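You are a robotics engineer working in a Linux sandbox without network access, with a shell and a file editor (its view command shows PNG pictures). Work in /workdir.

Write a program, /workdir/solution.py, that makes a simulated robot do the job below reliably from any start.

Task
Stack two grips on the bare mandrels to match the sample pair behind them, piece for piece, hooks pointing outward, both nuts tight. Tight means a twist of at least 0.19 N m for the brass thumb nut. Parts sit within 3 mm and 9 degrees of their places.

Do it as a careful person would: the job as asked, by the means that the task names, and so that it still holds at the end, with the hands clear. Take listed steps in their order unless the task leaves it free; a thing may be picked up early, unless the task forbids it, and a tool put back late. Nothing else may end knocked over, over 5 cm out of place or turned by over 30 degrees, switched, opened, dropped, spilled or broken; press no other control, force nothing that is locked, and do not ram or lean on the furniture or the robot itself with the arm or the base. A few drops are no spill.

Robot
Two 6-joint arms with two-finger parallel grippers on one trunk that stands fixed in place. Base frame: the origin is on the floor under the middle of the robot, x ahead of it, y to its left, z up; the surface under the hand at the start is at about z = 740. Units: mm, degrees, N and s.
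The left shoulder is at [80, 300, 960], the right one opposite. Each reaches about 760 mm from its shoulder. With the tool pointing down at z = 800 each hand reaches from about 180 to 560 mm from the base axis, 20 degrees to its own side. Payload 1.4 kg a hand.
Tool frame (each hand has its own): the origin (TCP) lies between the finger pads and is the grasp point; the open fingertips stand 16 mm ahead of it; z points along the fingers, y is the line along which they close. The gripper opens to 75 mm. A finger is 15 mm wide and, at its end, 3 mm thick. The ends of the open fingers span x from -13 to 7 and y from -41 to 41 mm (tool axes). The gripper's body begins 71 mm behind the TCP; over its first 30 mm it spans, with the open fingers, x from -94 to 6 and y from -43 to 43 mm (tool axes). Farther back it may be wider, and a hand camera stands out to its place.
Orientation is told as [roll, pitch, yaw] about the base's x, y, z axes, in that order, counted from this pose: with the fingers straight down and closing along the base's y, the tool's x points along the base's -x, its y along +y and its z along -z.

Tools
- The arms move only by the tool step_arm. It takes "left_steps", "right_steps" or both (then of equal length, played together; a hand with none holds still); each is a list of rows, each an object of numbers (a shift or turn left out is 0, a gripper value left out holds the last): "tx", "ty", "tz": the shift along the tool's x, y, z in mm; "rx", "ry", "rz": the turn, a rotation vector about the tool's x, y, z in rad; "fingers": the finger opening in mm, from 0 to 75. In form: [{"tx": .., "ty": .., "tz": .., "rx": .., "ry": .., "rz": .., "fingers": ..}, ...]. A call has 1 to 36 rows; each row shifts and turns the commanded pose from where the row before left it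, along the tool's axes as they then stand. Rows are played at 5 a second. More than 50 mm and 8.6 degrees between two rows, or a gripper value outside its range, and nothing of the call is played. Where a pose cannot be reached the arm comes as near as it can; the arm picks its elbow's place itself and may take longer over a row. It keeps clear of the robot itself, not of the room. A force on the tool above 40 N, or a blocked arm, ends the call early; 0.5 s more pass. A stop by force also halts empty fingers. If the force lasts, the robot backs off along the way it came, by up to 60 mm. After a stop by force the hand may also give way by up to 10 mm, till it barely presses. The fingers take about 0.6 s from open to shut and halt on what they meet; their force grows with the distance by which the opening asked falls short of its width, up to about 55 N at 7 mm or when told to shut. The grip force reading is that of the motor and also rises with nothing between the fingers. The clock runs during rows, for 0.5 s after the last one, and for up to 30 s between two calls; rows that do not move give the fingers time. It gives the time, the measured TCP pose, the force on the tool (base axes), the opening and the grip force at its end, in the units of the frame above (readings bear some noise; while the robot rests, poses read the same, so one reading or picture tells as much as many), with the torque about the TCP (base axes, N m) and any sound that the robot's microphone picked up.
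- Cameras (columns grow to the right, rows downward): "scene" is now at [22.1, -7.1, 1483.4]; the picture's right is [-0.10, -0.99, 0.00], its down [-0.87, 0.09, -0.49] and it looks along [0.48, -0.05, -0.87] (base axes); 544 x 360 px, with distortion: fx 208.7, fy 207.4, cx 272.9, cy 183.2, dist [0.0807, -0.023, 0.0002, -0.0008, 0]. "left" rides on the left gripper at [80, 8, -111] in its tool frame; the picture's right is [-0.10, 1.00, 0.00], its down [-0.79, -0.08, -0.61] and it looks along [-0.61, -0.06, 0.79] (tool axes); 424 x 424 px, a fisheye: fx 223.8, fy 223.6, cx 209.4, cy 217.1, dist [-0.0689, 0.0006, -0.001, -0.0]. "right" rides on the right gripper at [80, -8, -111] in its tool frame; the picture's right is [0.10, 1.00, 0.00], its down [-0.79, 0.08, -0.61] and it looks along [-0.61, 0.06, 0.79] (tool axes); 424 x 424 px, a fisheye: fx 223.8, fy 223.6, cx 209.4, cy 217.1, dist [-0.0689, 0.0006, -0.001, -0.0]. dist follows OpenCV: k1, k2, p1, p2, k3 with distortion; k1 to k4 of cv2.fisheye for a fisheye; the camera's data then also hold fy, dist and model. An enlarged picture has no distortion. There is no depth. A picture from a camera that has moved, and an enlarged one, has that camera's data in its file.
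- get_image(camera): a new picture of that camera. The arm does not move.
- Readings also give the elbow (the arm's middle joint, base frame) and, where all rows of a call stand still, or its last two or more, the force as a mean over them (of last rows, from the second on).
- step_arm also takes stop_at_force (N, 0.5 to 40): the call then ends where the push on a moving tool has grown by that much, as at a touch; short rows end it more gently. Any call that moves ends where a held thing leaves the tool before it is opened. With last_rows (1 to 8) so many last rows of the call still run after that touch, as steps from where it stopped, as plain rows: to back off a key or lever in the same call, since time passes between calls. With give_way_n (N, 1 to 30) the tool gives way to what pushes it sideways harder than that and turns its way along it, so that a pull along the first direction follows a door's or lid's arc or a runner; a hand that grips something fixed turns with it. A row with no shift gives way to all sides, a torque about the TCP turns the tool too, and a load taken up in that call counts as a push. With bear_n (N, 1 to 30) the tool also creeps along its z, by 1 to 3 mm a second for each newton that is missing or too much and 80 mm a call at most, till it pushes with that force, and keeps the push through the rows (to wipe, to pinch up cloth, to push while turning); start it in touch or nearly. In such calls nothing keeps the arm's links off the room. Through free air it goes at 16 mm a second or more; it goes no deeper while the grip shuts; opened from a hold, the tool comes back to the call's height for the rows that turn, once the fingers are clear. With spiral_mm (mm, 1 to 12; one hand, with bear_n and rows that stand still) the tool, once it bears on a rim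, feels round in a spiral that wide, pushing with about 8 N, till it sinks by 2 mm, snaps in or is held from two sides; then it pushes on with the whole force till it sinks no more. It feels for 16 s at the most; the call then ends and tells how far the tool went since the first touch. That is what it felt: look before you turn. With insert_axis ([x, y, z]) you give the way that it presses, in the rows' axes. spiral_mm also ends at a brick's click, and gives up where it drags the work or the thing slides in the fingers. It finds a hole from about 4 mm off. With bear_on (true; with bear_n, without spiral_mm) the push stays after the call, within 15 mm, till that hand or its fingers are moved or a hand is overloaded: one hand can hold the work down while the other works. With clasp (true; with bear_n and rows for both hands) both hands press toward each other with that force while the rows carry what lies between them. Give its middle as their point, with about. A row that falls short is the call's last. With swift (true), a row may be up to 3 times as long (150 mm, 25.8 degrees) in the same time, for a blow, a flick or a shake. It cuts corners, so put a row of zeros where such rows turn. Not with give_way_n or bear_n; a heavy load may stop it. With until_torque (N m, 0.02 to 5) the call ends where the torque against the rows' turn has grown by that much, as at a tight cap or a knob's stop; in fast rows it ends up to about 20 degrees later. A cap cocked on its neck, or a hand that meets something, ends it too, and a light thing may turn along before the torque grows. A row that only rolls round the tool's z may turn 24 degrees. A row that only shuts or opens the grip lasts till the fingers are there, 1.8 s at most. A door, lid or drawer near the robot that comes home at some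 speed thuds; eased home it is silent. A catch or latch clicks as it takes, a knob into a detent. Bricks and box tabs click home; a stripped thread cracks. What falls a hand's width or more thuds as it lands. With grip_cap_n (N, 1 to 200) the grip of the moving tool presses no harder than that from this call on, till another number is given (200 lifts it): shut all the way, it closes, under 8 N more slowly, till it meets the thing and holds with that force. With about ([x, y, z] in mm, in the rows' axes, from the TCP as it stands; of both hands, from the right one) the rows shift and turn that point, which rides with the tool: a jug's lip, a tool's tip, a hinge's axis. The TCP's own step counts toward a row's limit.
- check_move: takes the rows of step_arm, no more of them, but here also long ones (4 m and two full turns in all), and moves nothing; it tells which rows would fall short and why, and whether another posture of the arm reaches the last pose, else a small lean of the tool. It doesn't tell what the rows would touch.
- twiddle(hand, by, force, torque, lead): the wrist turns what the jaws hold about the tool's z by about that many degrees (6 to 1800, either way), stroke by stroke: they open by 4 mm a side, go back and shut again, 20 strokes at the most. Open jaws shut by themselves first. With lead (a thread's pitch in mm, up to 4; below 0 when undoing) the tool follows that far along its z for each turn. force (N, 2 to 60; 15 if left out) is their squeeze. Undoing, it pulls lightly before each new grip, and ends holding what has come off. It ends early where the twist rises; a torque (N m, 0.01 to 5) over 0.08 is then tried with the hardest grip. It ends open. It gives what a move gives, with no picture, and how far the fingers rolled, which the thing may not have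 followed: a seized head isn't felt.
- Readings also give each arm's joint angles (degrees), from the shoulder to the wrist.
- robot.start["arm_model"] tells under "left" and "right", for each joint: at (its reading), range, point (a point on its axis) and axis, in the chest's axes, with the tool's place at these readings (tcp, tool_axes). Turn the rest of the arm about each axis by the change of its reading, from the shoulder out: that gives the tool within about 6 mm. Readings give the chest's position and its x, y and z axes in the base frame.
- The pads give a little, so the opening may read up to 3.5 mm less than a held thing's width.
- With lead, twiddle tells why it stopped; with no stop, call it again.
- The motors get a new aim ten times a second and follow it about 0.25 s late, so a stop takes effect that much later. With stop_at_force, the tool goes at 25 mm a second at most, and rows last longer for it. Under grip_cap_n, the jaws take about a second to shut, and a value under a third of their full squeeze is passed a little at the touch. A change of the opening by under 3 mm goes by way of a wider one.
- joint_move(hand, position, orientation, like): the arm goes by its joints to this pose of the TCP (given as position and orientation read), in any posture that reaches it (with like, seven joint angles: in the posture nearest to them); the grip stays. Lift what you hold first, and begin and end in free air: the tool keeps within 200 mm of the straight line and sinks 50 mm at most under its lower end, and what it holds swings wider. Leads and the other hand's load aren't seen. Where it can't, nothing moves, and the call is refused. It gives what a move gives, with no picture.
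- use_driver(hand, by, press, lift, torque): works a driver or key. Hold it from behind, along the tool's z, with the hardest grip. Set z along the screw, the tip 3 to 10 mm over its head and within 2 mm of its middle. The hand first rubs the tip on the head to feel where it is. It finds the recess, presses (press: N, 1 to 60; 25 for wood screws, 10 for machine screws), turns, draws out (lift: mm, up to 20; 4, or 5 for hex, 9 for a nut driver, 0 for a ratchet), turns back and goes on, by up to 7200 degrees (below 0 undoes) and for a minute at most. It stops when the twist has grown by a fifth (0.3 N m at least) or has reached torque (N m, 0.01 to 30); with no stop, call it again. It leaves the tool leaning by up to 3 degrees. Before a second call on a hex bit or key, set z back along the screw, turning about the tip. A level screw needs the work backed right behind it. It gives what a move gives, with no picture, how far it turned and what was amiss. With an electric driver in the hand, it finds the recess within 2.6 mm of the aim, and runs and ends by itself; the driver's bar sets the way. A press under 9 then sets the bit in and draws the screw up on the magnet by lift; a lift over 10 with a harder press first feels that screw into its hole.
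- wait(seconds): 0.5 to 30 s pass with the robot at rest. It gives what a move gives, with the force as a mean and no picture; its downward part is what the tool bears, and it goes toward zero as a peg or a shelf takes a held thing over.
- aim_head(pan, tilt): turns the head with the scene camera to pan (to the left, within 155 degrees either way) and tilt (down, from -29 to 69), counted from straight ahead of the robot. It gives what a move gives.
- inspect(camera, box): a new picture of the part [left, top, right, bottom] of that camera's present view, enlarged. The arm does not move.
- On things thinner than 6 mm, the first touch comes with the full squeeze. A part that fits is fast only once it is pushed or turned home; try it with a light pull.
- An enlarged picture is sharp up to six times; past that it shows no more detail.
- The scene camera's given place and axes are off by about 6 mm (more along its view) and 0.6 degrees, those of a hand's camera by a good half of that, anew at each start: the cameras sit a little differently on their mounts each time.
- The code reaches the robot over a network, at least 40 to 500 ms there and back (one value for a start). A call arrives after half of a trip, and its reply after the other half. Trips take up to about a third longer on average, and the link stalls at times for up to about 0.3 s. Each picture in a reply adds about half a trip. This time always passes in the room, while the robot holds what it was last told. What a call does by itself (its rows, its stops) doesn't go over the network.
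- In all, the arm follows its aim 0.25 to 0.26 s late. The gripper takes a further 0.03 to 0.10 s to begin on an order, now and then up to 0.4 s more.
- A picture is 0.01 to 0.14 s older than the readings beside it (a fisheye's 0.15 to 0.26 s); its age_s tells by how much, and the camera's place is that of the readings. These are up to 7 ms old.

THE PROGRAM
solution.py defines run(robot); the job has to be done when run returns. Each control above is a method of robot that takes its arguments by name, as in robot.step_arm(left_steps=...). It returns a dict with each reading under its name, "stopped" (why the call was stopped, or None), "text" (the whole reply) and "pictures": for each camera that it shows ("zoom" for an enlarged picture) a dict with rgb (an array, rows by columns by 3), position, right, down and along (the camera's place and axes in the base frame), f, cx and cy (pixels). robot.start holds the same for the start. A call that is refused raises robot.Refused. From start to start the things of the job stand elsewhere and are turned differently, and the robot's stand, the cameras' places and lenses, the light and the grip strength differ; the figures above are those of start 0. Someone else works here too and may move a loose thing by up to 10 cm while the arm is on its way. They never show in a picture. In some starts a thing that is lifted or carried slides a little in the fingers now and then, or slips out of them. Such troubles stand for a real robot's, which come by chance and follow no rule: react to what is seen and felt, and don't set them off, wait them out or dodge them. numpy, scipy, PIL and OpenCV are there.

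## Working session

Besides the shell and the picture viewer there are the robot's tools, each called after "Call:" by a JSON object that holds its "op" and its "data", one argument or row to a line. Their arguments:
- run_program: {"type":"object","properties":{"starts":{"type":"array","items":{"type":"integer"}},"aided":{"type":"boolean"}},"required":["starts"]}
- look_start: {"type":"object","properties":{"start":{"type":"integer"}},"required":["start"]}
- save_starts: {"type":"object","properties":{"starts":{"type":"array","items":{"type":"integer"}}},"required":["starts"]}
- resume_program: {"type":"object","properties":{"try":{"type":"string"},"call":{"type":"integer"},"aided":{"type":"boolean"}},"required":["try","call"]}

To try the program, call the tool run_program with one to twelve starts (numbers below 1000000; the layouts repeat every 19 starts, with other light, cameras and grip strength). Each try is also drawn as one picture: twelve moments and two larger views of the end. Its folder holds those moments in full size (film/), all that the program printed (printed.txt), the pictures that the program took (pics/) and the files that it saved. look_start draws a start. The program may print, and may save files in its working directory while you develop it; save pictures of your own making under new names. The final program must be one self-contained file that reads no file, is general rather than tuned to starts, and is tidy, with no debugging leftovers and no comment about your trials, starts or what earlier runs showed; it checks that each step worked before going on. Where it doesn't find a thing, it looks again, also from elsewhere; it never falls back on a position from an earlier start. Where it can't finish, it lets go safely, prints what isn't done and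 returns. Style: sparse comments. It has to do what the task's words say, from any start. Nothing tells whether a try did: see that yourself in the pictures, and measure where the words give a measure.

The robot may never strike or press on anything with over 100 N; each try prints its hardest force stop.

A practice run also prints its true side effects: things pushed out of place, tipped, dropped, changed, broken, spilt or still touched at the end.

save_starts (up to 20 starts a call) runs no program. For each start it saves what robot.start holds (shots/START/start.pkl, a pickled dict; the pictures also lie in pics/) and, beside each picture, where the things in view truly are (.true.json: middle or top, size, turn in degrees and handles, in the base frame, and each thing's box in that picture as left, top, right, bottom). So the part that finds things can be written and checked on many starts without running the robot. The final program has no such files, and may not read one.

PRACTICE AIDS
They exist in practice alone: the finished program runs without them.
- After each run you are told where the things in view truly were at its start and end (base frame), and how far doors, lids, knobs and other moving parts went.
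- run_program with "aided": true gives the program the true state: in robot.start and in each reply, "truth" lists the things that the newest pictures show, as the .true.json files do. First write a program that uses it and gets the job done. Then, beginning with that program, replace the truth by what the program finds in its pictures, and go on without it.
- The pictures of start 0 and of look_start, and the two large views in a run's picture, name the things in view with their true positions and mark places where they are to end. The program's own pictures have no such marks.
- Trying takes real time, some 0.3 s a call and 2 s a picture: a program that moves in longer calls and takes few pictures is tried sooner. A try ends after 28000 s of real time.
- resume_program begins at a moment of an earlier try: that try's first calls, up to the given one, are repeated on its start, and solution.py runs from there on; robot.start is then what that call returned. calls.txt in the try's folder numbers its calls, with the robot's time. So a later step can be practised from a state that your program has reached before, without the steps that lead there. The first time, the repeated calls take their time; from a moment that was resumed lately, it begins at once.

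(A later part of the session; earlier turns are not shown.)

```bash
cd /workdir && cat src/c_shape.py src/d_fit.py
```

```text
# ------------------------------------------------------------------ shapes

def oval(z, back, front, half, power=2.35, n=40):
    u = (np.arange(n) + 0.5) * 2 * np.pi / n
    x, y = (np.sign(v) * np.abs(v) ** (2 / power) for v in (np.cos(u), np.sin(u)))
    return np.c_[(front + back) / 2 + x * (front - back) / 2, y * half, np.full(n, float(z))]


def oblong(z, a, b):
    return np.array([[a, b, z], [-a, b, z], [-a, -b, z], [a, -b, z]], float)


def along_edges(A, B, gap):
    """Points about `gap` apart on the segments A-B, their directions and their shares of length."""
    if not len(A):
        return np.zeros((0, 3)), np.zeros((0, 3)), np.zeros(0)
    length = np.linalg.norm(B - A, axis=1)
    n = np.maximum(1, np.round(length / gap)).astype(int)
    i = np.repeat(np.arange(len(A)), n)
    t = (np.arange(n.sum()) - np.repeat(np.cumsum(n) - n, n) + 0.5) / n[i]
    return A[i] + (B - A)[i] * t[:, None], unit(B - A)[i], length[i] / n[i] / gap


def hull_planes(points):
    planes = spatial.ConvexHull(np.reshape(points, (-1, 3))).equations
    return np.unique(planes.round(3), axis=0)


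def hidden_by(planes, P, eye, grow=0.0):
    """Whether a convex body, grown by `grow`, lies between the points and the eye."""
    at = P @ planes[:, :3].T + planes[:, 3] - grow
    slope = (eye - P) @ planes[:, :3].T
    t = -at / np.where(np.abs(slope) < 1e-9, 1e-9, slope)
    enter = np.maximum(np.where(slope < 0, t, 0.0).max(1), 0.0)
    return enter < np.minimum(np.where(slope >= 0, t, 1.0).min(1), 1.0)


class Solid:
    """A body lofted through rings of points, with sharp rims and flat markings on its ends."""

    def __init__(self, rings, marks=(), rims=True, gap=2.0, cuts=(), floor=True):
        self.V = V = np.array(rings, float)
        self.next = np.roll(V, -1, 1)
        self.normal = np.cross(self.next[:-1] - V[1:], self.next[1:] - V[:-1])
        self.middle = (V[:-1] + V[1:] + self.next[:-1] + self.next[1:]) / 4
        self.marks, self.rims, self.gap, self.floor = marks, rims, gap, floor
        bounds = [0, *cuts, len(V) - 1]
        self.pieces = [V[a:b + 1].reshape(-1, 3) for a, b in zip(bounds, bounds[1:])]
        self.hulls = [hull_planes(p) for p in self.pieces]
        self.points = V.reshape(-1, 3)
        self.height = self.points[:, 2].max()

    def hides(self, P, eye, grow=0.0):
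        return np.any([hidden_by(h, P, eye, grow) for h in self.hulls], axis=0)

    def edges(self, eye):
        V = self.V
        side = np.einsum("kjd,kjd->kj", self.normal, eye - self.middle) > 0
        below, above = eye[2] < V[0, 0, 2], eye[2] > V[-1, 0, 2]
        n = V.shape[1]
        facing = np.vstack([np.full(n, below), side, np.full(n, above)])
        level = facing[:-1] != facing[1:]
        if self.rims:
            level[0] |= below
            level[-1] |= above
        level[0] &= self.floor
        upright = side != np.roll(side, 1, 1)
        A, B = [V[level], V[:-1][upright]], [self.next[level], V[1:][upright]]
        P, D, W = along_edges(np.vstack(A), np.vstack(B), self.gap)
        if len(self.hulls) > 1:
            keep = ~self.hides(P, eye, -0.8)
            P, D, W = P[keep], D[keep], W[keep]
        for mark in self.marks:
            if above if mark[0, 2] > V[0, 0, 2] else below:
                p, d, w = along_edges(mark, np.roll(mark, -1, 0), self.gap / 2)
                P, D, W = np.vstack([P, p]), np.vstack([D, d]), np.r_[W, w]
        return P, D, W


class Outline:
    """A flat polygon, seen from above."""

    def __init__(self, corners, gap=3.0):
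        self.found = along_edges(corners, np.roll(corners, -1, 0), gap)
        self.points, self.pieces, self.hulls = corners, [], []

    def edges(self, eye):
        return self.found

    def hides(self, P, eye, grow=0.0):
        return np.zeros(len(P), bool)


class Group:
    """Placed bodies that hide each other."""

    def __init__(self, members):
        self.members = list(members)
        self.points = np.vstack([apply(T, b.points) for b, T in self.members])

    def edges(self, eye):
        parts = []
        for k, (body, T) in enumerate(self.members):
            P, D, W = body.edges(apply(inv(T), eye))
            parts.append((apply(T, P), D @ T[:3, :3].T, W, np.full(len(P), k)))
        P, D, W, owner = (np.concatenate(a) for a in zip(*parts))
        keep = np.ones(len(P), bool)
        for k, (body, T) in enumerate(self.members):
            ask = keep & (owner != k)
            keep[ask] = ~body.hides(apply(inv(T), P[ask]), apply(inv(T), eye), -0.3)
        return P[keep], D[keep], W[keep]


def slotted(levels, **options):
    height = levels[-1][0]
    return Solid([oval(*level) for level in levels], [oblong(0, 6.5, 3.5), oblong(height, 6.5, 3.5)], **options)


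def barrel(height, swell):
    t = np.linspace(0, 1, 7 if swell else 2)
    return slotted([(height * a, -18 - g, 18 + g, 14 + g) for a, g in zip(t, swell * np.sin(np.pi * t))])


def disc(z, radius, n=24):
    return oval(z, -radius, radius, radius, 2.0, n)


# A part's origin is the middle of its slot on the underside; x runs along the slot, toward the hook.
SHAPES = {
    "ring": barrel(8, 0),
    "ferrule": barrel(16, 0),
    "short block": barrel(28, 1),
    "long block": barrel(40, 2),
    "pommel": slotted([(0, -18, 18, 14), (6, -18, 19, 14), (12, -18, 24, 14.5), (18, -18, 36, 15), (24, -18, 43, 15),
                       (29, -17.5, 40, 14.5), (32, -16, 30, 13)], rims=False, cuts=(2,)),
    "nut": Solid([disc(z, r, 40) for z, r in ((0, 11.2), (1.5, 12.55), (10.5, 12.55), (12, 11.05))],
                 [disc(0, 3.3, 16), disc(12, 3.3, 16)], gap=1.5),
}

# What may point down, in a part's own axes, when it has fallen over or leans on something.
STANDING = (0, 0, -1)
FALLEN = {shape: [(0, -1, 0), (-1, 0, 0)] for shape in SHAPES}
FALLEN["nut"] = [(0, -1, 0), (0, -0.5, -0.87)]
FALLEN["pommel"] += [(0, 1, 0), (0, 0, 1), (0.67, 0, -0.74)]
for flat in ("ring", "ferrule"):
    FALLEN[flat] += [tuple(rot("z", a) @ [0.44, 0, -0.9]) for a in (0, 45, 90, 135)]


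def resting(body, down):
    """The pose of a body that rests over the origin with the given one of its directions pointing down."""
    axis = np.cross(down, -UP)
    angle = math.atan2(np.linalg.norm(axis), -down[2])
    R = expm(angle * unit(axis if axis.any() else [0, 1, 0]))
    return pose(R, -UP * (body.points @ R[2]).min())


# ----------------------------------------------------- fitting shapes to edges

EDGE = 0.045    # slope of relative brightness per pixel that counts as half an edge


def cone(d):
    """Axis and half angle of a cone from the origin round the points."""
    axis = unit(d.mean(0))
    return axis, math.acos(np.clip((unit(d) @ axis).min(), -1, 1))


class View:
    """A picture and the pose of its camera in the frame in which things are fitted."""

    def __init__(self, pic, C=None):
        self.lens = Lens(pic)
        self.C = camera_pose(pic) if C is None else C
        self.rgb = pic["rgb"].astype(np.float32)
        self.smooth = cv2.GaussianBlur(self.rgb, (0, 0), 0.8)
        self.maps, self.screens, self.shade = {}, [], 0.0

    def shrunk(self, factor):
        """The same view with fewer pixels."""
        view, lens = copy.copy(self), copy.copy(self.lens)
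        view.rgb = cv2.resize(self.rgb, None, fx=factor, fy=factor, interpolation=cv2.INTER_AREA)
        view.smooth, view.maps, view.lens = cv2.GaussianBlur(view.rgb, (0, 0), 0.8), {}, lens
        lens.fx, lens.fy = lens.fx * factor, lens.fy * factor
        lens.cx, lens.cy = (lens.cx + 0.5) * factor - 0.5, (lens.cy + 0.5) * factor - 0.5
        lens.h, lens.w = view.rgb.shape[:2]
        return view

    def pixels(self, P):
        return self.lens.project(apply(inv(self.C), P))

    def on_plane(self, uv, z):
        uv = np.asarray(uv, float)
        ray = np.stack([(uv[..., 0] - self.lens.cx) / self.lens.fx, (uv[..., 1] - self.lens.cy) / self.lens.fy,
                        np.ones(uv.shape[:-1])], -1) @ self.C[:3, :3].T
        return self.C[:3, 3] + ray * ((z - self.C[2, 3]) / ray[..., 2:])

    def scale(self, p):
        """Pixels per mm at a point."""
        return self.lens.fx / max(apply(inv(self.C), p)[2], 1.0)

    def sample(self, uv, image=None):
        m = np.asarray(uv, np.float32).reshape(len(uv), -1, 2)
        out = cv2.remap(self.smooth if image is None else image, m[..., 0], m[..., 1], cv2.INTER_LINEAR,
                        borderMode=cv2.BORDER_REPLICATE)
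        return out.reshape(*np.shape(uv)[:-1], -1)

    def behind(self, items, grow=1.0):
        """This view, with placed bodies that hide what lies behind them."""
        view = copy.copy(self)
        view.screens = list(self.screens)
        for body, T in items:
            X = inv(self.C) @ T
            for piece, planes in zip(body.pieces, body.hulls):
                normals = planes[:, :3] @ X[:3, :3].T
                view.screens.append((np.c_[normals, planes[:, 3] - normals @ X[:3, 3] - grow], *cone(apply(X, piece))))
        return view

    def visible(self, d, border=3.0):
        """Which points, given in the camera's frame, show in the picture."""
        keep = self.lens.holds(self.lens.project(d), border) & (d[:, 2] > 5)
        rays = unit(d)
        for planes, axis, spread in self.screens:
            ask = keep & (rays @ axis > math.cos(spread + 0.03))
            if ask.any():
                keep[ask] = ~hidden_by(planes, d[ask], np.zeros(3))
        return keep

    def colours(self, P):
        """The colours at those of the points that show."""
        P = P[self.visible(apply(inv(self.C), P))]
        return self.sample(self.pixels(P)) if len(P) else np.zeros((0, 3))

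    def outline(self, body, T, border=3.0):
        """The body's edge points, their pixels, normals in the picture and weights."""
        P, D, W = body.edges(apply(inv(T), self.C[:3, 3]))
        X = inv(self.C) @ T
        d = apply(X, P)
        uv = self.lens.project(d)
        tangent = self.lens.project(apply(X, P + 0.1 * D)) - uv
        length = np.linalg.norm(tangent, axis=1)
        W = W * np.minimum(1.0, length * np.linalg.norm(d, axis=1) / (0.1 * self.lens.fx))
        keep = self.visible(d, border)
        return P[keep], uv[keep], unit(tangent[keep][:, ::-1] * [1, -1]), W[keep]

    def edge_maps(self, step):
        """Edge strength for twelve directions, on a grid of `step` pixels."""
        if step not in self.maps:
            img = cv2.GaussianBlur(self.rgb, (0, 0), max(0.7, 0.5 * step))
            level = cv2.blur(img.mean(2), (2 * step + 3,) * 2) + 25.0
            gx, gy = (cv2.Sobel(img, cv2.CV_32F, *o, scale=0.125 * step ** 0.6) for o in ((1, 0), (0, 1)))
            xx, xy, yy = (((a * b).mean(2) / level ** 2)[::step, ::step] for a, b in ((gx, gx), (gx, gy), (gy, gy)))
            maps = []
            for a in np.arange(12) * np.pi / 12:
                c, s = math.cos(a), math.sin(a)
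                across = np.maximum(c * c * xx + 2 * c * s * xy + s * s * yy, 0)
                r = np.sqrt(across) * (across / (xx + yy + 1e-9)) ** 3
                maps.append(cv2.GaussianBlur((r / (r + EDGE)).astype(np.float32), (0, 0), 0.7))
            self.maps[step] = np.array(maps)
        return self.maps[step]

    def slide(self, body, T, reach, step):
        """Edge support of the outline for every shift of it by up to `reach` pixels."""
        maps = self.edge_maps(step)
        _, uv, normal, W = self.outline(body, T, -reach)
        n = int(reach / step) + 1
        total = np.zeros((2 * n + 1, 2 * n + 1), np.float32)
        bins = np.round(np.arctan2(normal[:, 1], normal[:, 0]) / (np.pi / 12)).astype(int) % 12
        for (u, v), k, w in zip(np.round(uv / step).astype(int), bins, W.astype(np.float32)):
            patch = maps[k, max(v - n, 0):max(v + n + 1, 0), max(u - n, 0):max(u + n + 1, 0)]
            top, left = max(n - v, 0), max(n - u, 0)
            total[top:top + patch.shape[0], left:left + patch.shape[1]] += w * patch
        return total / (W.sum() + 1e-6), n

    def edge_offsets(self, uv, normal, width):
        """Offset along each normal of the likeliest edge, and that edge's strength."""
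        n = int(2.5 * width) + 3
        s = np.arange(-n, n + 1.0)
        side = normal[:, ::-1] * [1, -1]
        grid = uv[:, None, None] + s[:, None, None] * normal[:, None, None] \
            + np.array([-2.0, 0.0, 2.0])[:, None] * side[:, None, None]
        colour = self.sample(grid).mean(2)
        slope = np.sqrt(((colour[:, 2:] - colour[:, :-2]) ** 2).mean(2)) / 2
        level = ndimage.uniform_filter1d(colour.mean(2), 7, axis=1)[:, 2:-2] + 25.0
        mid = slope[:, 1:-1]
        strength = mid / level / (mid / level + EDGE)
        peak = (mid >= slope[:, :-2]) & (mid > slope[:, 2:])
        merit = peak * strength ** 1.5 * np.exp(-0.5 * (s[2:-2] / width) ** 2)
        i, k = np.arange(len(uv)), merit.argmax(1)
        a, b, c = slope[i, k], slope[i, k + 1], slope[i, k + 2]
        fine = np.clip(0.5 * (a - c) / np.minimum(a - 2 * b + c, -1e-6), -0.5, 0.5)
        return s[2:-2][k] + fine, strength[i, k] * peak[i, k]


def moved(T, x):
    """T after a shift x[:3] (mm) and a turn x[3:] (degrees) in its own axes."""
    return T @ pose(expm(np.radians(x[3:])), x[:3])


def offset(A, B):
    D = inv(A) @ B
    return np.r_[D[:3, 3], np.degrees(logm(D[:3, :3]))]


class Fit:
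    """A pose, the mean edge support of its outline, that outline's visible length and its information."""

    def __init__(self, T, score=0.0, length=0.0, info=np.zeros((6, 6))):
        self.T, self.score, self.length, self.info = T, score, length, info
        self.merit = length * (score - 0.25)


def refine(views, body, T, sigma, widths=(5, 3, 2, 1.3, 1), anchor=None):
    """Pull a body's pose onto the pictures' edges; `sigma`, in base axes, says how far it may stray from `anchor`."""
    anchor = T if anchor is None else anchor
    axes = np.kron(np.eye(2), anchor[:3, :3])
    prior = axes.T @ np.diag(1.0 / np.asarray(sigma, float) ** 2) @ axes
    for width in widths:
        rows = []
        for view in views:
            P, uv, normal, W = view.outline(body, T)
            if len(P) < 4:
                continue
            gap, strength = view.edge_offsets(uv, normal, width)
            J = np.stack([((view.pixels(apply(moved(T, 0.01 * e), P)) - uv) * normal).sum(1) / 0.01
                          for e in np.eye(6)], 1)
            rows.append((J, gap, strength, W))
        if not rows:
            return Fit(T)
        J, gap, strength, W = (np.concatenate(a) for a in zip(*rows))
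        x, away = np.zeros(6), offset(anchor, T)
        for tolerance in (width, 0.7 * width, 0.5 * width + 0.1):
            miss = gap - J @ x
            w = W * strength ** 2 / (1 + (miss / tolerance) ** 2) ** 2 / (0.5 + 0.5 * width) ** 2
            info = J.T @ (J * w[:, None])
            x = np.linalg.solve(info + prior, J.T @ (w * gap) - prior @ away)
        T = moved(T, x)
    support = W * strength * np.exp(-0.5 * ((gap - J @ x) / 0.9) ** 2)
    return Fit(T, support.sum() / W.sum(), W.sum(), info)


def search(view, body, poses, reach, step, keep=3, on_level=False):
    """The best few of the given poses, each shifted across the picture by up to `reach` pixels."""
    found = []
    for T in poses:
        total, n = view.slide(body, T, reach, step)
        peaks = np.argwhere(total >= cv2.dilate(total, np.ones((5, 5), np.uint8)))
        for v, u in peaks[np.argsort(-total[tuple(peaks.T)])[:2]]:
            found.append((total[v, u], T, step * np.array([u - n, v - n], float)))
    found.sort(key=lambda f: -f[0])
    out = []
    for _, T, shift in found[:keep]:
        p = apply(T, body.points.mean(0))
        ray = unit(p - view.C[:3, 3])
        axes = np.eye(3)[:2] if on_level else np.linalg.svd(ray[None])[2][1:]
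        J = (view.pixels(p + axes) - view.pixels(p)).T
        out.append(shifted(T, np.linalg.solve(J, shift) @ axes))
    return out


def locate(view, body, T, sigma, reach, turns=(), keep=3):
    """Fits within `reach` mm of T, the best one first, tried from T and from T turned in the given ways."""
    poses = [T] + [moved(T, np.r_[0, 0, 0, turn]) for turn in turns]
    starts = [T] + search(view, body, poses, reach * view.scale(T[:3, 3]), 2, keep)
    return sorted((refine([view], body, X, sigma, anchor=T) for X in starts), key=lambda f: -f.merit)
```

```bash
cd /workdir && cat src/e_things.py src/e_scene.py; cat src/x_dev.py src/x_slip.py lg.sh
```

```text
# ------------------------------------------------------------- the loose parts

# Mean and spread of a top face's brightness, redness and yellowness against the bench top, as logarithms.
TINTS = {
    "brass": ((-0.40, 0.12, 0.70), (0.45, 0.08, 0.14)),
    "steel": ((-0.05, -0.15, -0.18), (0.28, 0.06, 0.06)),
    "black": ((-0.70, -0.06, -0.11), (0.20, 0.06, 0.06)),
    "white": ((0.50, -0.15, -0.16), (0.12, 0.06, 0.06)),
    "red": ((-0.35, 0.87, -0.04), (0.20, 0.16, 0.08)),
    "dark": ((-0.40, 0.18, -0.05), (0.15, 0.05, 0.05)),
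    "pale": ((0.31, -0.03, 0.09), (0.11, 0.06, 0.05)),
}
BARE = ((0.0, 0.0, 0.0), (0.08, 0.03, 0.03))
FLANKS = {
    "brass": ((-0.90, 0.26, 1.00), (0.35, 0.10, 0.25)),
    "steel": ((-0.65, 0.02, 0.03), (0.25, 0.05, 0.05)),
    "black": ((-0.90, -0.02, -0.02), (0.20, 0.06, 0.06)),
    "white": ((0.40, -0.08, -0.07), (0.20, 0.05, 0.05)),
    "red": ((-0.45, 0.80, 0.02), (0.20, 0.20, 0.10)),
    "dark": ((-0.60, 0.20, -0.02), (0.20, 0.05, 0.05)),
    "pale": ((0.10, 0.07, 0.16), (0.22, 0.05, 0.05)),
}
KINDS = [("brass", "ferrule"), ("steel", "ferrule"), ("brass", "ring"), ("black", "ring"), ("white", "ring"),
         ("red", "ring"), ("dark", "long block"), ("pale", "short block"), ("dark", "pommel"), ("pale", "pommel"),
         ("brass", "nut")]
NUT = ("brass", "nut")


class Thing:
    """A loose part; it is `sure` if there is no doubt about how it rests."""

    def __init__(self, kind, T, merit=0.0, score=0.0):
        self.kind, self.T, self.merit, self.score = kind, T, merit, score
        self.tint, self.shape = kind
        self.body, self.name = SHAPES[self.shape], " ".join(kind)
        self.checked, self.sure = None, False

    @property
    def middle(self):
        return apply(self.T, self.body.points.mean(0))

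    @property
    def upright(self):
        return tilt_of(self.T) < 1

    def near(self, other, distance):
        return np.linalg.norm((self.middle - other.middle)[:2]) < distance

    def lay(self, T, fixed):
        """Take a pose: right way up if the ends are alike, on its ground, and level if it nearly is."""
        if self.shape != "pommel" and T[2, 2] < -0.5:
            T = T @ pose(rot("x", 180), self.body.height * UP)
        if tilt_of(T) < 9:
            self.T = at(*T[:2, 3], ground_at(fixed, T[:3, 3]), yaw_of(T))
        else:
            foot = min(apply(T, self.body.points), key=lambda p: p[2])
            ground = ground_at(fixed, foot) if foot[2] > TABLE_Z + PLATE_H / 2 else TABLE_Z
            self.T = shifted(T, np.clip(ground - foot[2], -6, 12) * UP)
        return self


class Stack:
    """A mandrel, the kinds that belong on it from the foot up, and how many of them are on."""

    def __init__(self, plate, side, kinds, count=0):
        self.side, self.kinds, self.count = side, kinds, count
        self.foot = plate @ at(y=SIDES[side] * MANDREL_Y, yaw=90 * SIDES[side])
        self.nut_gap, self.tight = 0.0, False

    def seat(self, k):
        return sum(SHAPES[shape].height for _, shape in self.kinds[:k])

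    def piece(self, k):
        return SHAPES[self.kinds[k][1]], self.foot @ at(z=self.seat(k) + self.nut_gap * (self.kinds[k] == NUT))

    def pieces(self, finished=False):
        return [self.piece(k) for k in range(len(self.kinds) if finished else self.count)]

    @property
    def wanted(self):
        return self.kinds[self.count:]


def tint_of(colour, bench):
    d = np.log(colour + 5.0) - np.log(bench + 5.0)
    return np.stack([d.mean(-1), d[..., 0] - d[..., 1], d[..., 1] - d[..., 2]], -1)


def face_tint(view, shape, T):
    """The tint of a part's upper side against the bench round it."""
    body = SHAPES[shape]
    face = apply(T, disc(body.height, 7.5) if shape == "nut" else oval(body.height, -12, 12, 9.5))
    if tilt_of(T) > 30:
        points = apply(T, body.points)
        face = 0.4 * points.mean(0) + 0.6 * points[points[:, 2] > points[:, 2].mean()]
    face = view.colours(face)
    bench = view.colours(np.vstack([disc(TABLE_Z, r) for r in (36, 48, 60)]) + T[:3, 3] * [1, 1, 0])
    if not len(face) or not len(bench) or np.mean(misfit(tint_of(bench, np.median(bench, 0)), BARE) < 25) < 0.6:
        return np.full(3, 9.0)
    return tint_of(np.median(face, 0), np.median(bench, 0))


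def misfit(tint, model, shade=0.0):
    """How ill a tint suits a model; `shade` allows for the part's being darker by about that much."""
    dark = np.array([shade, 0, 0])
    return (((tint - model[0] + dark) / np.hypot(model[1], dark)) ** 2).sum(-1)


def lies_over(outline, fixed, p, margin=0.0):
    """Whether a point is over the given part of one of the plates."""
    middle, half = outline.points[:, :2].mean(0), np.ptp(outline.points[:, :2], axis=0) / 2 + margin
    return any(np.all(np.abs(apply(inv(T), p)[:2] - middle) < half) for body, T in fixed if body is PLATE)


def ground_at(fixed, p):
    return TABLE_Z + PLATE_H * lies_over(PLATE, fixed, p)


def odd_spots(view, fixed):
    """Pixels at which something stands out from the bench top, the plainest first."""
    small = cv2.resize(view.rgb, None, fx=0.25, fy=0.25, interpolation=cv2.INTER_AREA).astype(np.uint8)
    bench = cv2.resize(cv2.medianBlur(small, 35), view.rgb.shape[1::-1]).astype(np.float32)
    odd = np.minimum(np.linalg.norm(tint_of(view.smooth, bench) / np.float32([0.13, 0.04, 0.045]), axis=2), 4)
    for body, T in fixed:
        for piece in body.pieces:
            if apply(inv(view.C) @ T, piece)[:, 2].min() > 5:
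                hull = cv2.convexHull(view.pixels(apply(T, piece)).astype(np.int32))
                cv2.fillConvexPoly(odd, hull, 0)
                cv2.polylines(odd, [hull], True, 0, 5)
    scale = view.scale(view.on_plane([view.lens.cx, view.lens.cy], TABLE_Z))
    odd = cv2.GaussianBlur(odd, (0, 0), 5 * scale)
    peaks = (odd >= cv2.dilate(odd, np.ones((int(16 * scale),) * 2, np.uint8)) - 1e-3) & (odd > 1.5)
    peaks = cv2.connectedComponentsWithStats(peaks.astype(np.uint8))[3][1:]
    return sorted(peaks, key=lambda uv: -odd[round(uv[1]), round(uv[0])])


def fits_near(view, uv, shape, fixed, fallen):
    """Fits of a shape that stands, or else lies fallen, near a pixel."""
    body, p = SHAPES[shape], view.on_plane(uv, TABLE_Z + PLATE_H)
    grounds = {ground_at(fixed, p + d) for d in disc(0, 20, 6)}
    for down, ground in itertools.product(FALLEN[shape] if fallen else [STANDING], grounds):
        rest = resting(body, down)
        centre = apply(rest, body.points).mean(0)
        middle = view.on_plane(uv, ground + 1.2 * centre[2])
        turn = 360 if shape == "pommel" or fallen and down[2] else 1 if (shape, fallen) == ("nut", False) else 180
        poses = [at(*middle[:2], ground, yaw) @ at(*-centre[:2]) @ rest for yaw in range(0, turn, 15)]
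        reach = (26 if shape == "pommel" else 18) * view.scale(middle)
        for T in search(view, body, poses, reach, 2, 2 if fallen else 3, True):
            if ground_at(fixed, apply(T, body.points.mean(0))) == ground or fallen and ground == TABLE_Z:
                yield refine([view], body, T, (5, 5, 1.5, 6, 6, 10) if fallen else (5, 5, 0.1, 0.1, 0.1, 10),
                             (3, 2, 1.3, 1))


def identify(view, uv, fixed, kinds, fallen):
    """For each of the kinds, the part that best explains the edges and the tint near a pixel."""
    guesses = []
    for lying in (False, True)[:1 + fallen]:
        if lying and any(guess.score > 0.62 for guess in guesses):
            break
        for shape in dict.fromkeys(kind[1] for kind in kinds):
            for fit in fits_near(view, uv, shape, fixed, lying):
                tint = face_tint(view, shape, fit.T)
                label = tint[0] > -0.3 and lies_over(LABEL, fixed, apply(fit.T, SHAPES[shape].points.mean(0)), 7)
                if fit.score > 0.3 and misfit(tint, BARE) > 5:
                    merit, shade = fit.merit * (1 - 0.15 * lying) - 21 * label, view.shade + 0.1 * lying
                    guesses += [Thing(kind, fit.T, merit - 1.5 * misfit(tint, TINTS[kind[0]], shade), fit.score)
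                                for kind in kinds if kind[1] == shape]
    best = {guess.kind: guess for guess in sorted(guesses, key=lambda t: t.merit)}
    return sorted((guess.lay(guess.T, fixed) for guess in best.values()), key=lambda t: -t.merit)


def find_things(view, fixed, kinds, fallen, on_plates=False):
    """The loose parts in an enlarged picture, each as a list of guesses; `fixed` are the other bodies."""
    view, found = view.behind(fixed), []
    for uv in odd_spots(view, [(body, T) for body, T in fixed if body is not PLATE or not on_plates])[:45]:
        p = view.on_plane(uv, ground_at(fixed, view.on_plane(uv, TABLE_Z + PLATE_H + 4)) + 8)
        near = min(math.hypot(p[0] - 60, p[1] - 300 * s) for s in (1, -1))
        clear = view.behind([(g[0].body, g[0].T) for g in found], 3).visible(apply(inv(view.C), [p]), 8)[0]
        if clear and near < 850 and p[0] > 190:
            guesses = identify(view, uv, fixed, kinds, fallen)
            if guesses and guesses[0].merit > 4:
                found.append(guesses)
    return found


def sort_out(sightings, wanted):
    """One thing for each place, with the kinds shared out so that they match the wanted ones."""
    places = []
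    for guesses in sorted(sightings, key=lambda g: -g[0].merit):
        if not any(guesses[0].near(g[0], 26) for g in places):
            places.append(guesses)
    things = [g[0] for g in places]
    worth = np.array([[max([t.merit - g[0].merit + 10 + 0.01 * t.merit for t in g if t.kind == kind] + [0])
                       for kind in wanted] for g in places]).reshape(len(places), len(wanted))
    for i, k in zip(*optimize.linear_sum_assignment(-worth)):
        if worth[i, k] > 0:
            things[i] = next(t for t in places[i] if t.kind == wanted[k])
    return things


def read_stack(view, foot):
    """The kinds in a finished grip from the foot up, and how badly they explain its colours."""
    bench = np.median(view.colours(np.vstack([disc(TABLE_Z, r) for r in (90, 100)]) + foot[:3, 3] * [1, 1, 0]), 0)
    flank = np.array([[[-14, y, z] for y in range(-7, 8, 2)] for z in np.arange(-3, TIP_Z) + 0.5])
    tints = tint_of(np.median(view.sample(view.pixels(apply(foot, flank))), 1), bench)
    sums = {name: np.r_[0, np.cumsum(np.minimum(misfit(tints, model), 16))] for name, model in FLANKS.items()}
    readings = []
    for first in range(7):
        ways = {0: (0.0, [])}
        for z in range(0, int(THREAD_Z), 4):
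            for kind in KINDS[:-1] if z in ways else []:
                top = z + int(SHAPES[kind[1]].height)
                if top <= TIP_Z - 12:
                    cost = ways[z][0] + 10 + sums[kind[0]][first + top] - sums[kind[0]][first + z]
                    ways[top] = min(ways.get(top, (np.inf,)), (cost, ways[z][1] + [kind]))
        readings += [(cost / top, kinds + [NUT]) for top, (cost, kinds) in ways.items() if top > THREAD_Z]
    return min(readings)[::-1]


# ------------------------------------------------------------------ the bench

TABLE_Z = 740.0
BENCH_HALF = 630.0
PLATE_H = 16.0
MANDREL_Y = 60.0
TIP_Z, THREAD_Z = 144.0, 124.0
LABEL_X = -35.0

# A plate's origin is midway between its mandrels on its top; x points away from the robot.
LABEL = Outline(oblong(0, 11, 55) + [LABEL_X, 0, 0])
PLATE = Solid([oblong(z, 42, 114.5) + [-8.5, 0, 0] for z in (-PLATE_H, 0)], gap=12.0)
BAR = Solid([oblong(0, 3, 6), oblong(THREAD_Z - 7, 3, 6), oblong(THREAD_Z, 2.4, 3)], rims=False, gap=3.0)
THREAD = Solid([disc(THREAD_Z, 3), disc(TIP_Z - 2, 3), disc(TIP_Z, 1.7)], rims=False, gap=1.0, floor=False)
BOLT = Solid([disc(z, 6.5, 6) for z in (0, 4)], gap=3.0)


def at(x=0.0, y=0.0, z=0.0, yaw=0.0):
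    return pose(rot("z", yaw), (x, y, z))


def fixture_members():
    members = [(LABEL, at()), (PLATE, at())]
    for s in (1, -1):
        members += [(BAR, at(y=s * MANDREL_Y)), (THREAD, at(y=s * MANDREL_Y)), (BOLT, at(y=s * 100, yaw=30))]
    return members


def plan_view(view, z, xs, ys):
    X = np.stack([*np.meshgrid(xs, ys, indexing="ij"), np.full((len(xs), len(ys)), z)], -1)
    uv = view.pixels(X)
    return view.sample(uv, view.rgb), view.lens.holds(uv)


def find_labels(view):
    """Rough poses of the two labelled plates, the nearer one first, from a whole scene picture."""
    res = 3.0
    xs, ys = np.arange(250, 950, res), np.arange(-700, 700, res)
    plan, seen = plan_view(view, TABLE_Z + PLATE_H, xs, ys)
    pale = np.log(plan[..., 1:].mean(2) + 10).astype(np.float32)
    u, v = np.meshgrid(np.arange(-12, 13) * res, np.arange(-26, 27) * res, indexing="ij")
    yaws, maps = np.arange(-30, 31, 5), []
    for yaw in yaws:
        a, b = (np.stack([u, v], -1) @ rot("z", yaw)[:2, :2]).transpose(2, 0, 1)

        def mean(mask):
            return cv2.filter2D(pale, -1, (mask / mask.sum()).astype(np.float32))

        inner = [mean((np.abs(a) < 9) & (np.abs(b - c) < 17)) for c in (-36, 0, 36)]
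        outer = [mean((np.abs(a - c) < 4) & (np.abs(b) < w)) for c, w in ((-19, 50), (19, 30))]
        outer += [mean((np.abs(a) < 9) & (np.abs(b - c) < 6)) for c in (-67, 67)]
        maps.append(np.mean(inner, 0) + np.min(inner, 0) - 2 * np.max(outer, 0))
    best = np.max(maps, 0) * cv2.erode(seen.astype(np.uint8), np.ones((25, 53), np.uint8))
    peaks = np.argwhere((best >= cv2.dilate(best, np.ones((25, 25), np.uint8))) & (best > 0.12))
    found = [(best[i, j], at(xs[i], ys[j], TABLE_Z + PLATE_H, yaws[np.argmax([m[i, j] for m in maps])])
              @ at(x=-LABEL_X)) for i, j in peaks]
    pairs = [(min(a[0], b[0]), a[1], b[1]) for a in found for b in found
             if 120 < (inv(a[1]) @ b[1])[0, 3] < 420 and abs((inv(a[1]) @ b[1])[1, 3]) < 150]
    return max(pairs, key=lambda p: p[0])[1:] if pairs else None


def fit_plate(view, members, roughs):
    """A plate's level pose from an enlarged picture."""
    body = Group(members)
    poses = search(view, body, [T @ at(yaw=a) for T in roughs for a in range(-20, 21, 2)], 60, 2, 6, True)
    fit = max((refine([view], body, T, (10, 10, 0.1, 0.1, 0.1, 3)) for T in poses), key=lambda f: f.score)
    return at(*fit.T[:2, 3], TABLE_Z + PLATE_H, yaw_of(fit.T)) if fit.score > 0.35 else None


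import pickle, time, os, traceback, io
np.set_printoptions(precision=1,suppress=True,linewidth=220)
LAST=[None]; LOGF=open('log.txt','w'); CALLS=[0]; NOW=[0.0]; TRUTH=[None]; NS=[0]; T0=time.time(); CAP=4800
_print=print
def log(*a): _print('%4d %6.1f'%(CALLS[0],NOW[0]),*a,file=LOGF,flush=True)
def print(*a): a[0].startswith('Trouble') or log('PRINT',*a)
def bgr(a): return np.ascontiguousarray(a[:,:,::-1])
def snap(tag,view,items):
    NS[0]+=1; im=bgr((255*(view.rgb/255)**.7).astype(np.uint8))
    for b,T in items:
        for u in view.outline(b,T)[1]: x,y=np.round(u).astype(int); im[y,x]=(0,255,0)
    cv2.putText(im,'%d c%d %s'%(NS[0],CALLS[0],tag),(3,14),0,.45,(0,255,255),1); cv2.imwrite('d%04d.jpg'%NS[0],im,[cv2.IMWRITE_JPEG_QUALITY,85]); return 'd%04d'%NS[0]
class Proxy:
    def __init__(s,r): s.r=r; s.start=r.start; s.Refused=r.Refused
    def __getattr__(s,n):
        f=getattr(s.r,n)
        def g(**k):
            if time.time()-T0>CAP: raise RuntimeError('time cap')
            CALLS[0]+=1; r=f(**k); NOW[0]=r.get('t',NOW[0]); TRUTH[0]=r.get('truth') or TRUTH[0]
            LAST[0]=r
            if r.get('sound') or r.get('stopped'): log('   !!',r.get('sound'),r.get('stopped'))
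            return r
        return g
def wrapm(cls,name,before=None,after=None):
    f=getattr(cls,name)
    def g(self,*a,**k):
        if before: before(self,*a,**k)
        r=f(self,*a,**k)
        if after: after(r,self,*a,**k)
        return r
    setattr(cls,name,g)
def state(A): return 'T %s lag %s %s F %s Mz %.2f w %.1f'%(A.T[:3,3],A.read[:3,3]-A.aim[:3,3],np.degrees(logm(A.read[:3,:3]@A.aim[:3,:3].T)),A.force,A.torque[2],A.width)+' Q '+' '.join('%.2f'%v for X in (A.read,A.aim) for v in joints_for(A.side,X)[0])
wrapm(Arm,'play',after=lambda r,A,aims,**k: aims and log('      play',A.side[0],len(aims),state(A)))
FITS=[]
_refine=refine
def refine(views,body,T,*a,**k):
    f=_refine(views,body,T,*a,**k); f.views,f.body,f.six=views,body,a[1:2]==((4, 3, 2, 1.5, 1, 1),); FITS.append(f); del FITS[:-30]; return f
_locate=locate
LOC=[None]
def locate(*a,**k): f=_locate(*a,**k); LOC[0]=f[0]; return f
_fh=fit_held
def fit_held(*a):
    f=_fh(*a); LOC[0]=f or LOC[0]; f or log("   HELD NONE"); return f
def sd(f): return np.sqrt(np.diag(np.linalg.inv(f.info/9+1e-6*np.eye(6))))
def a_fix(r,B,arm,*a,**k):
    f=FITS[-1]; log('   fixture',r,'%.2f'%f.score,'off',offset(B.plate,f.T),[snap('fix',v,[(f.body,f.T)]) for v in PRE])
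PRE=[]
_learn=Arm.learn
def learn(self,fit,*a,**k): return _learn(self,fit,*a,**k)
def a_fix(r,B,arm,*a,**k):
    fs=[f for f in FITS if f.six]; f=max(fs,key=lambda f:f.merit); log('   fixture',r,'%.2f'%f.score,'(first %.2f n%d)'%(fs[0].score,len(fs)),'off',offset(B.plate,f.T),[snap('fix',v,[(f.body,f.T)]) for v in f.views])
wrapm(Bench,'sight_fixture',lambda *a,**k:FITS.clear(),a_fix)
OLD=[None]
def a_thing(r,B,arm,thing,*a,**k):
    f=REST[0] or LOC[0]; REST[0]=None; log('   see',thing.name,r,'%.2f'%f.score,'' if f is LOC[0] else 'ANY (%.2f)'%LOC[0].score,'tilt %.0f'%tilt_of(f.T),'off',offset(OLD[0],f.T),'->',offset(OLD[0],thing.T)[[0,1,5]],snap(thing.name,f.views[0],[(f.body,f.T)]))
REST=[None]
wrapm(Bench,'any_rest',after=lambda r,*a:REST.__setitem__(0,r))
wrapm(Bench,'sight_thing',lambda B,arm,thing,*a,**k:OLD.__setitem__(0,thing.T),a_thing)
_held=Hand.sight_held
def sight_held(h,*a,**k):
    H=h.H; LOC[0]=None
    try: return _held(h,*a,**k)
    finally:
        if LOC[0]: log('   held %.2f'%LOC[0].score,'moved',offset(H,h.H),snap('held',LOC[0].views[0],[(h.thing.body,h.arm.T@h.H)]))
Hand.sight_held=sight_held
wrapm(Hand,'pick',lambda h,g:log('PICK',h.side,g.thing.name,g.thing.T[:2,3],'%.0f'%yaw_of(g.thing.T),'TUMBLE'*(type(g) is Tumble),g.style,g.play,'way',g.way))
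wrapm(Hand,'put',lambda h,*a:log('PUT',h.thing.name),lambda r,h,*a:log('   put at',h.bench.things[-1].T[:2,3],'tilt %.0f'%tilt_of(h.bench.things[-1].T),h.bench.things[-1].sure))
wrapm(Hand,'thread',lambda h,s:log('THREAD',h.thing.name,s.side),lambda r,h,s:log('   threaded',r))
wrapm(Hand,'sink',after=lambda r,h,s,*a,**k:log('   sunk',r,h.off_tip(s)))
wrapm(TipGuess,'best',after=lambda r,g:log('   aside',r))
wrapm(TipGuess,'missed',lambda g,a:log('   MISS',a))
wrapm(Hand,'catch_tip',after=lambda r,h,s,*a:log('   caught',r,h.off_tip(s)))
def a_piece(r,B,v,s):
    f=max(FITS[-6:-3],key=lambda f:f.merit); log('   piece',s.kinds[s.count],'gain %.0f'%r,'%.2f'%f.score,snap('piece',f.views[0],[(f.body,f.T)]))
wrapm(Bench,'next_piece_gain',after=a_piece)
wrapm(Hand,'screw',lambda h,s,*a:log('SCREW',h.side,s.side,a))
wrapm(Hand,'drag',lambda h,t,*a:log('DRAG',h.side,t.name,a[0][:3,3],a[1][:3,3]))
wrapm(Trouble,'__init__',lambda e,m:log('TROUBLE',m))
wrapm(Hand,'let_go',lambda h:log('   let go',h.thing and (h.arm.T@h.H)[:3,3]))
wrapm(Arm,'correct',after=lambda r,A,T,*a,**k:log('      corr',A.T[:3,3]-T[:3,3]))
wrapm(Hand,'stroke',after=lambda r,h,s,*a:log('   stroke',r,'gap %.2f'%s.nut_gap))
wrapm(Hand,'twist',after=lambda r,h,s,*a:log('   TWIST %.2f'%r))
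def brief(ts): return [(t.name,*t.middle[:2].astype(int).tolist(),int(t.merit),*(['tilt %.0f'%tilt_of(t.T)]*(not t.upright)),*(['plate']*bool(t.upright and t.T[2,3]>745))) for t in ts]
wrapm(Bench,'survey',after=lambda r,B,f:log('SURVEY',len(B.things),'missing',list(B.missing().elements()),brief(t for t in B.things if not t.sure or not f),'TRUTH',odd()))
def odd(): return [(t['name'],*map(int,t['centre']),t['tilt']) for t in TRUTH[0] or [] if t['tilt']%180>5 or 741<t['foot_top_z'][0] and not any(np.linalg.norm(t['centre'][:2]-s.foot[:2,3])<22 for s in JOB[0].bench.stacks)]
JOB=[None]
wrapm(Job,'__init__',lambda j,r:JOB.__setitem__(0,j))
wrapm(Bench,'take_up',after=lambda r,B,S,least:log('   take up',r,least,brief(g[0] for g in S)))
wrapm(Bench,'looks_right',after=lambda r,B,s:log('LOOKS RIGHT',r))
_ft=find_things
def find_things(view,fixed,kinds,fallen,on_plates=False):
    r=_ft(view,fixed,kinds,fallen,on_plates)
    if on_plates: keep('find%d'%NS[0],view=vd(view),kinds=kinds,bench=bstate(JOB[0].bench),truth=TRUTH[0]); snap('find',view,[(g[0].body,g[0].T) for g in r])
    return r
def make(cls,d): o=cls.__new__(cls); o.__dict__.update(d); return o
wrapm(Job,'step',lambda j:(keep('step',bench=bstate(j.bench)),log('STEP real %.0f'%(time.time()-T0),[s.count for s in j.bench.stacks])))
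def verdict():
    out=[]
    for y in sorted({round(t['centre'][1]/10) for t in TRUTH[0] if 'ferrule' in t['name']}):
        out.append(' '.join('%s%d'%(''.join(w[:2] for w in t['name'].split()[::2]),t['centre'][2]-756) for t in sorted(TRUTH[0],key=lambda t:t['centre'][2]) if abs(t['centre'][1]-10*y)<20 and t['centre'][2]>760))
    return out
def vd(v): return dict(png=cv2.imencode('.png',v.rgb.astype(np.uint8))[1],lens=v.lens.__dict__,C=v.C,screens=v.screens)
def keep(tag,**k): pickle.dump(k,open('k%04d_%s.pkl'%(CALLS[0],tag),'wb'))
def bstate(B): return dict(plate=B.plate,sample=B.sample,stacks=[s.__dict__ for s in B.stacks],samples=[s.__dict__ for s in B.samples],things=[(t.kind,t.T) for t in B.things])
_zoom=Arm.zoom
ZOOM=[None]
def zoom(A,*a,**k):
    v=_zoom(A,*a,**k); ZOOM[0]=vd(v); return v
Arm.zoom=zoom
wrapm(Bench,'sight_thing',after=lambda r,B,arm,t,reach:keep('thing',view=ZOOM[0],kind=t.kind,T0=OLD[0],reach=reach,ok=r,bench=bstate(B),truth=TRUTH[0]))
H0=[None]
wrapm(Hand,'sight_held',lambda h:H0.__setitem__(0,h.H),lambda r,h:keep('held',view=ZOOM[0],kind=h.thing.kind,H0=H0[0],H=h.H,T=h.arm.T,width=h.arm.width,truth=TRUTH[0]))

RNG=np.random.default_rng(int(os.getcwd().split('start')[-1]) if 'start' in os.getcwd() else 0); SLIPS=[]
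_travel=Hand.travel
def travel(h,T):
    if h.thing and T[2,3]>880 and len(SLIPS)<6 and SLIPS.count(h.thing.kind)<1 and RNG.random()<(0.2 if h.thing.shape=='ring' else 0.55):
        SLIPS.append(h.thing.kind); arm=h.arm; h.leave()
        if arm.lag>12 or not arm.aim_known: arm.jump(arm.T)
        P=paced(route(h.bench.room(),h.side,arm.T,T,h.balls(),True),arm.T,34); n=min(int(len(P)*RNG.uniform(.3,1.15)),len(P))
        arm.follow(P[:n]); log('SLIP injected',h.thing.name,(arm.T@h.H)[:3,3],n,len(P)); arm.opening=arm.width+6; arm.follow(P[n:n+2] or [T]); arm.set_fingers(0.)
        if n<len(P): raise Trouble('injected')
        return
    _travel(h,T)
Hand.travel=travel
#!/bin/bash
# lg.sh run start from to [all]
awk -v a=$3 -v b=$4 '$1+0>=a && $1+0<=b' runs/$1_start$2/log.txt | { if [ -z "$5" ]; then grep -v -E " play | corr "; else cat; fi; } | sed -E 's/ Q .*//; s/ +/ /g; s/\[ /[/g; s/^ ?([0-9]+) [0-9.]+/\1/; s/array//g; s/; the commanded.*//' | cut -c1-${W:-120}
```

```bash
cd /workdir && W=230 ./lg.sh 035 72 895 1075 | grep -v -E "aside|sunk|stroke" | head -90
```

```text
895 see brass nut True 0.62 tilt 0 off [0.1 -0.5 1.9 -0.1 -0.3 0. ] -> [0. -0.2 -0. ] d0273
901 held 0.73 moved [-0.3 0.5 0.8 0.1 -0.5 0. ] d0274
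901 THREAD brass nut left
902 SLIP injected brass nut [494.4 7.2 933.1] 19 20
904 TROUBLE injected
905 let go [500.4 11.9 926.1]
913 SURVEY 0 missing [('brass', 'nut')] [] TRUTH [('brass thumb nut', -2323, -253, 13, 90)]
913 take up False 24 []
913 piece ('brass', 'nut') gain 0 0.00 d0276
913 take up False 24 []
913 piece ('brass', 'nut') gain 0 0.65 d0278
913 take up False 24 []
913 piece ('brass', 'nut') gain 0 0.00 d0280
913 take up False 24 []
913 piece ('brass', 'nut') gain 0 0.58 d0282
913 take up False 24 []
913 piece ('brass', 'nut') gain -39 0.57 d0284
913 take up False 24 []
913 piece ('brass', 'nut') gain 0 0.62 d0286
916 take up False 24 []
916 piece ('brass', 'nut') gain -23 0.57 d0288
920 take up False 24 []
920 piece ('brass', 'nut') gain -3 0.62 d0290
924 take up False 24 []
924 piece ('brass', 'nut') gain 0 0.61 d0292
926 take up False 24 [('brass nut', 495, 25, 10, 'tilt 91'), ('brass nut', 739, 24, 9, 'tilt 91')]
926 piece ('brass', 'nut') gain -6 0.61 d0294
928 take up False 24 [('brass nut', 495, 25, 10, 'tilt 91'), ('brass nut', 739, 24, 9, 'tilt 91'), ('brass nut', 496, 27, 10, 'tilt 93')]
928 piece ('brass', 'nut') gain -11 0.61 d0296
932 take up False 24 [('brass nut', 495, 25, 10, 'tilt 91'), ('brass nut', 739, 24, 9, 'tilt 91'), ('brass nut', 496, 27, 10, 'tilt 93')]
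932 piece ('brass', 'nut') gain 0 0.61 d0298
934 take up False 24 [('brass nut', 495, 25, 10, 'tilt 91'), ('brass nut', 739, 24, 9, 'tilt 91'), ('brass nut', 496, 27, 10, 'tilt 93')]
934 piece ('brass', 'nut') gain 0 0.59 d0300
938 take up False 24 [('brass nut', 495, 25, 10, 'tilt 91'), ('brass nut', 739, 24, 9, 'tilt 91'), ('brass nut', 496, 27, 10, 'tilt 93')]
938 piece ('brass', 'nut') gain 0 0.63 d0302
940 take up False 24 [('brass nut', 495, 25, 10, 'tilt 91'), ('brass nut', 739, 24, 9, 'tilt 91'), ('brass nut', 496, 27, 10, 'tilt 93')]
940 piece ('brass', 'nut') gain 0 0.00 d0304
944 take up False 24 [('brass nut', 495, 25, 10, 'tilt 91'), ('brass nut', 739, 24, 9, 'tilt 91'), ('brass nut', 496, 27, 10, 'tilt 93')]
944 piece ('brass', 'nut') gain 0 0.58 d0306
946 take up False 24 [('brass nut', 495, 25, 10, 'tilt 91'), ('brass nut', 739, 24, 9, 'tilt 91'), ('brass nut', 496, 27, 10, 'tilt 93'), ('brass nut', 492, 0, 14, 'tilt 87')]
946 piece ('brass', 'nut') gain 0 0.64 d0308
948 take up False 24 [('brass nut', 495, 25, 10, 'tilt 91'), ('brass nut', 739, 24, 9, 'tilt 91'), ('brass nut', 496, 27, 10, 'tilt 93'), ('brass nut', 492, 0, 14, 'tilt 87')]
948 piece ('brass', 'nut') gain 0 0.00 d0310
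952 take up False 24 [('brass nut', 495, 25, 10, 'tilt 91'), ('brass nut', 739, 24, 9, 'tilt 91'), ('brass nut', 496, 27, 10, 'tilt 93'), ('brass nut', 492, 0, 14, 'tilt 87')]
952 piece ('brass', 'nut') gain 0 0.00 d0312
954 take up False 24 [('brass nut', 495, 25, 10, 'tilt 91'), ('brass nut', 739, 24, 9, 'tilt 91'), ('brass nut', 496, 27, 10, 'tilt 93'), ('brass nut', 492, 0, 14, 'tilt 87')]
954 piece ('brass', 'nut') gain 0 0.21 d0314
956 take up False 24 [('brass nut', 495, 25, 10, 'tilt 91'), ('brass nut', 739, 24, 9, 'tilt 91'), ('brass nut', 496, 27, 10, 'tilt 93'), ('brass nut', 492, 0, 14, 'tilt 87')]
956 piece ('brass', 'nut') gain 0 0.00 d0316
960 take up False 24 [('brass nut', 495, 25, 10, 'tilt 91'), ('brass nut', 739, 24, 9, 'tilt 91'), ('brass nut', 496, 27, 10, 'tilt 93'), ('brass nut', 492, 0, 14, 'tilt 87')]
960 piece ('brass', 'nut') gain 0 0.00 d0318
962 take up False 24 [('brass nut', 495, 25, 10, 'tilt 91'), ('brass nut', 739, 24, 9, 'tilt 91'), ('brass nut', 496, 27, 10, 'tilt 93'), ('brass nut', 492, 0, 14, 'tilt 87')]
962 piece ('brass', 'nut') gain 0 0.00 d0320
964 take up False 24 [('brass nut', 495, 25, 10, 'tilt 91'), ('brass nut', 739, 24, 9, 'tilt 91'), ('brass nut', 496, 27, 10, 'tilt 93'), ('brass nut', 492, 0, 14, 'tilt 87')]
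964 piece ('brass', 'nut') gain 0 0.00 d0322
964 take up True 8 [('brass nut', 495, 25, 10, 'tilt 91'), ('brass nut', 739, 24, 9, 'tilt 91'), ('brass nut', 496, 27, 10, 'tilt 93'), ('brass nut', 492, 0, 14, 'tilt 87')]
964 STEP real 2852 [8, 8]
966 see brass nut True 0.32 ANY (0.00) tilt 29 off [4. -6.4 -0.3 -57.8 -17.6 -11.3] -> [4. -7.1 -11.3] d0323
966 STEP real 2864 [8, 8]
966 DRAG right brass nut [466.1 -11.2 785. ] [396.1 -11.2 785. ]
968 see brass nut True 0.37 ANY (0.29) tilt 23 off [-5.5 -4.7 2. -5.5 12.8 26.7] -> [-5.5 -4.9 26.7] d0324
972 STEP real 2881 [8, 8]
974 PICK left brass nut [422.6 -4.4] 150 TUMBLE ((0, 0, -1), 0, 10, 0) 5 way (([0., 0., 12.]), ([0. , 0. , 44.7]))
978 see brass nut False 0.09 tilt 22 off [20.8 9.5 -1.8 -0.7 1.4 0.7] -> [0. 0. 0.] d0325
978 TROUBLE the brass nut is not where it was
979 let go None
988 SURVEY 0 missing [('brass', 'nut')] [] TRUTH [('brass thumb nut', -2323, -253, 13, 90)]
988 take up False 24 []
988 piece ('brass', 'nut') gain 0 0.00 d0327
988 take up False 24 []
988 piece ('brass', 'nut') gain 0 0.65 d0329
988 take up False 24 []
988 piece ('brass', 'nut') gain 0 0.00 d0331
988 take up False 24 []
988 piece ('brass', 'nut') gain 0 0.57 d0333
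988 take up False 24 []
988 piece ('brass', 'nut') gain -40 0.57 d0335
988 take up False 24 []
988 piece ('brass', 'nut') gain 0 0.64 d0337
991 take up False 24 []
991 piece ('brass', 'nut') gain 0 0.61 d0339
993 take up False 24 []
993 piece ('brass', 'nut') gain -25 0.58 d0341
997 take up False 24 [('brass nut', 498, -2, 10, 'tilt 92')]
997 piece ('brass', 'nut') gain 0 0.61 d0343
999 take up False 24 [('brass nut', 498, -2, 10, 'tilt 92')]
999 piece ('brass', 'nut') gain -1 0.62 d0345
1003 take up False 24 [('brass nut', 498, -2, 10, 'tilt 92'), ('brass nut', 491, 26, 11, 'tilt 93')]
1003 piece ('brass', 'nut') gain 0 0.62 d0347
1005 take up False 24 [('brass nut', 498, -2, 10, 'tilt 92'), ('brass nut', 491, 26, 11, 'tilt 93'), ('brass nut', 495, 27, 9, 'tilt 93')]
```

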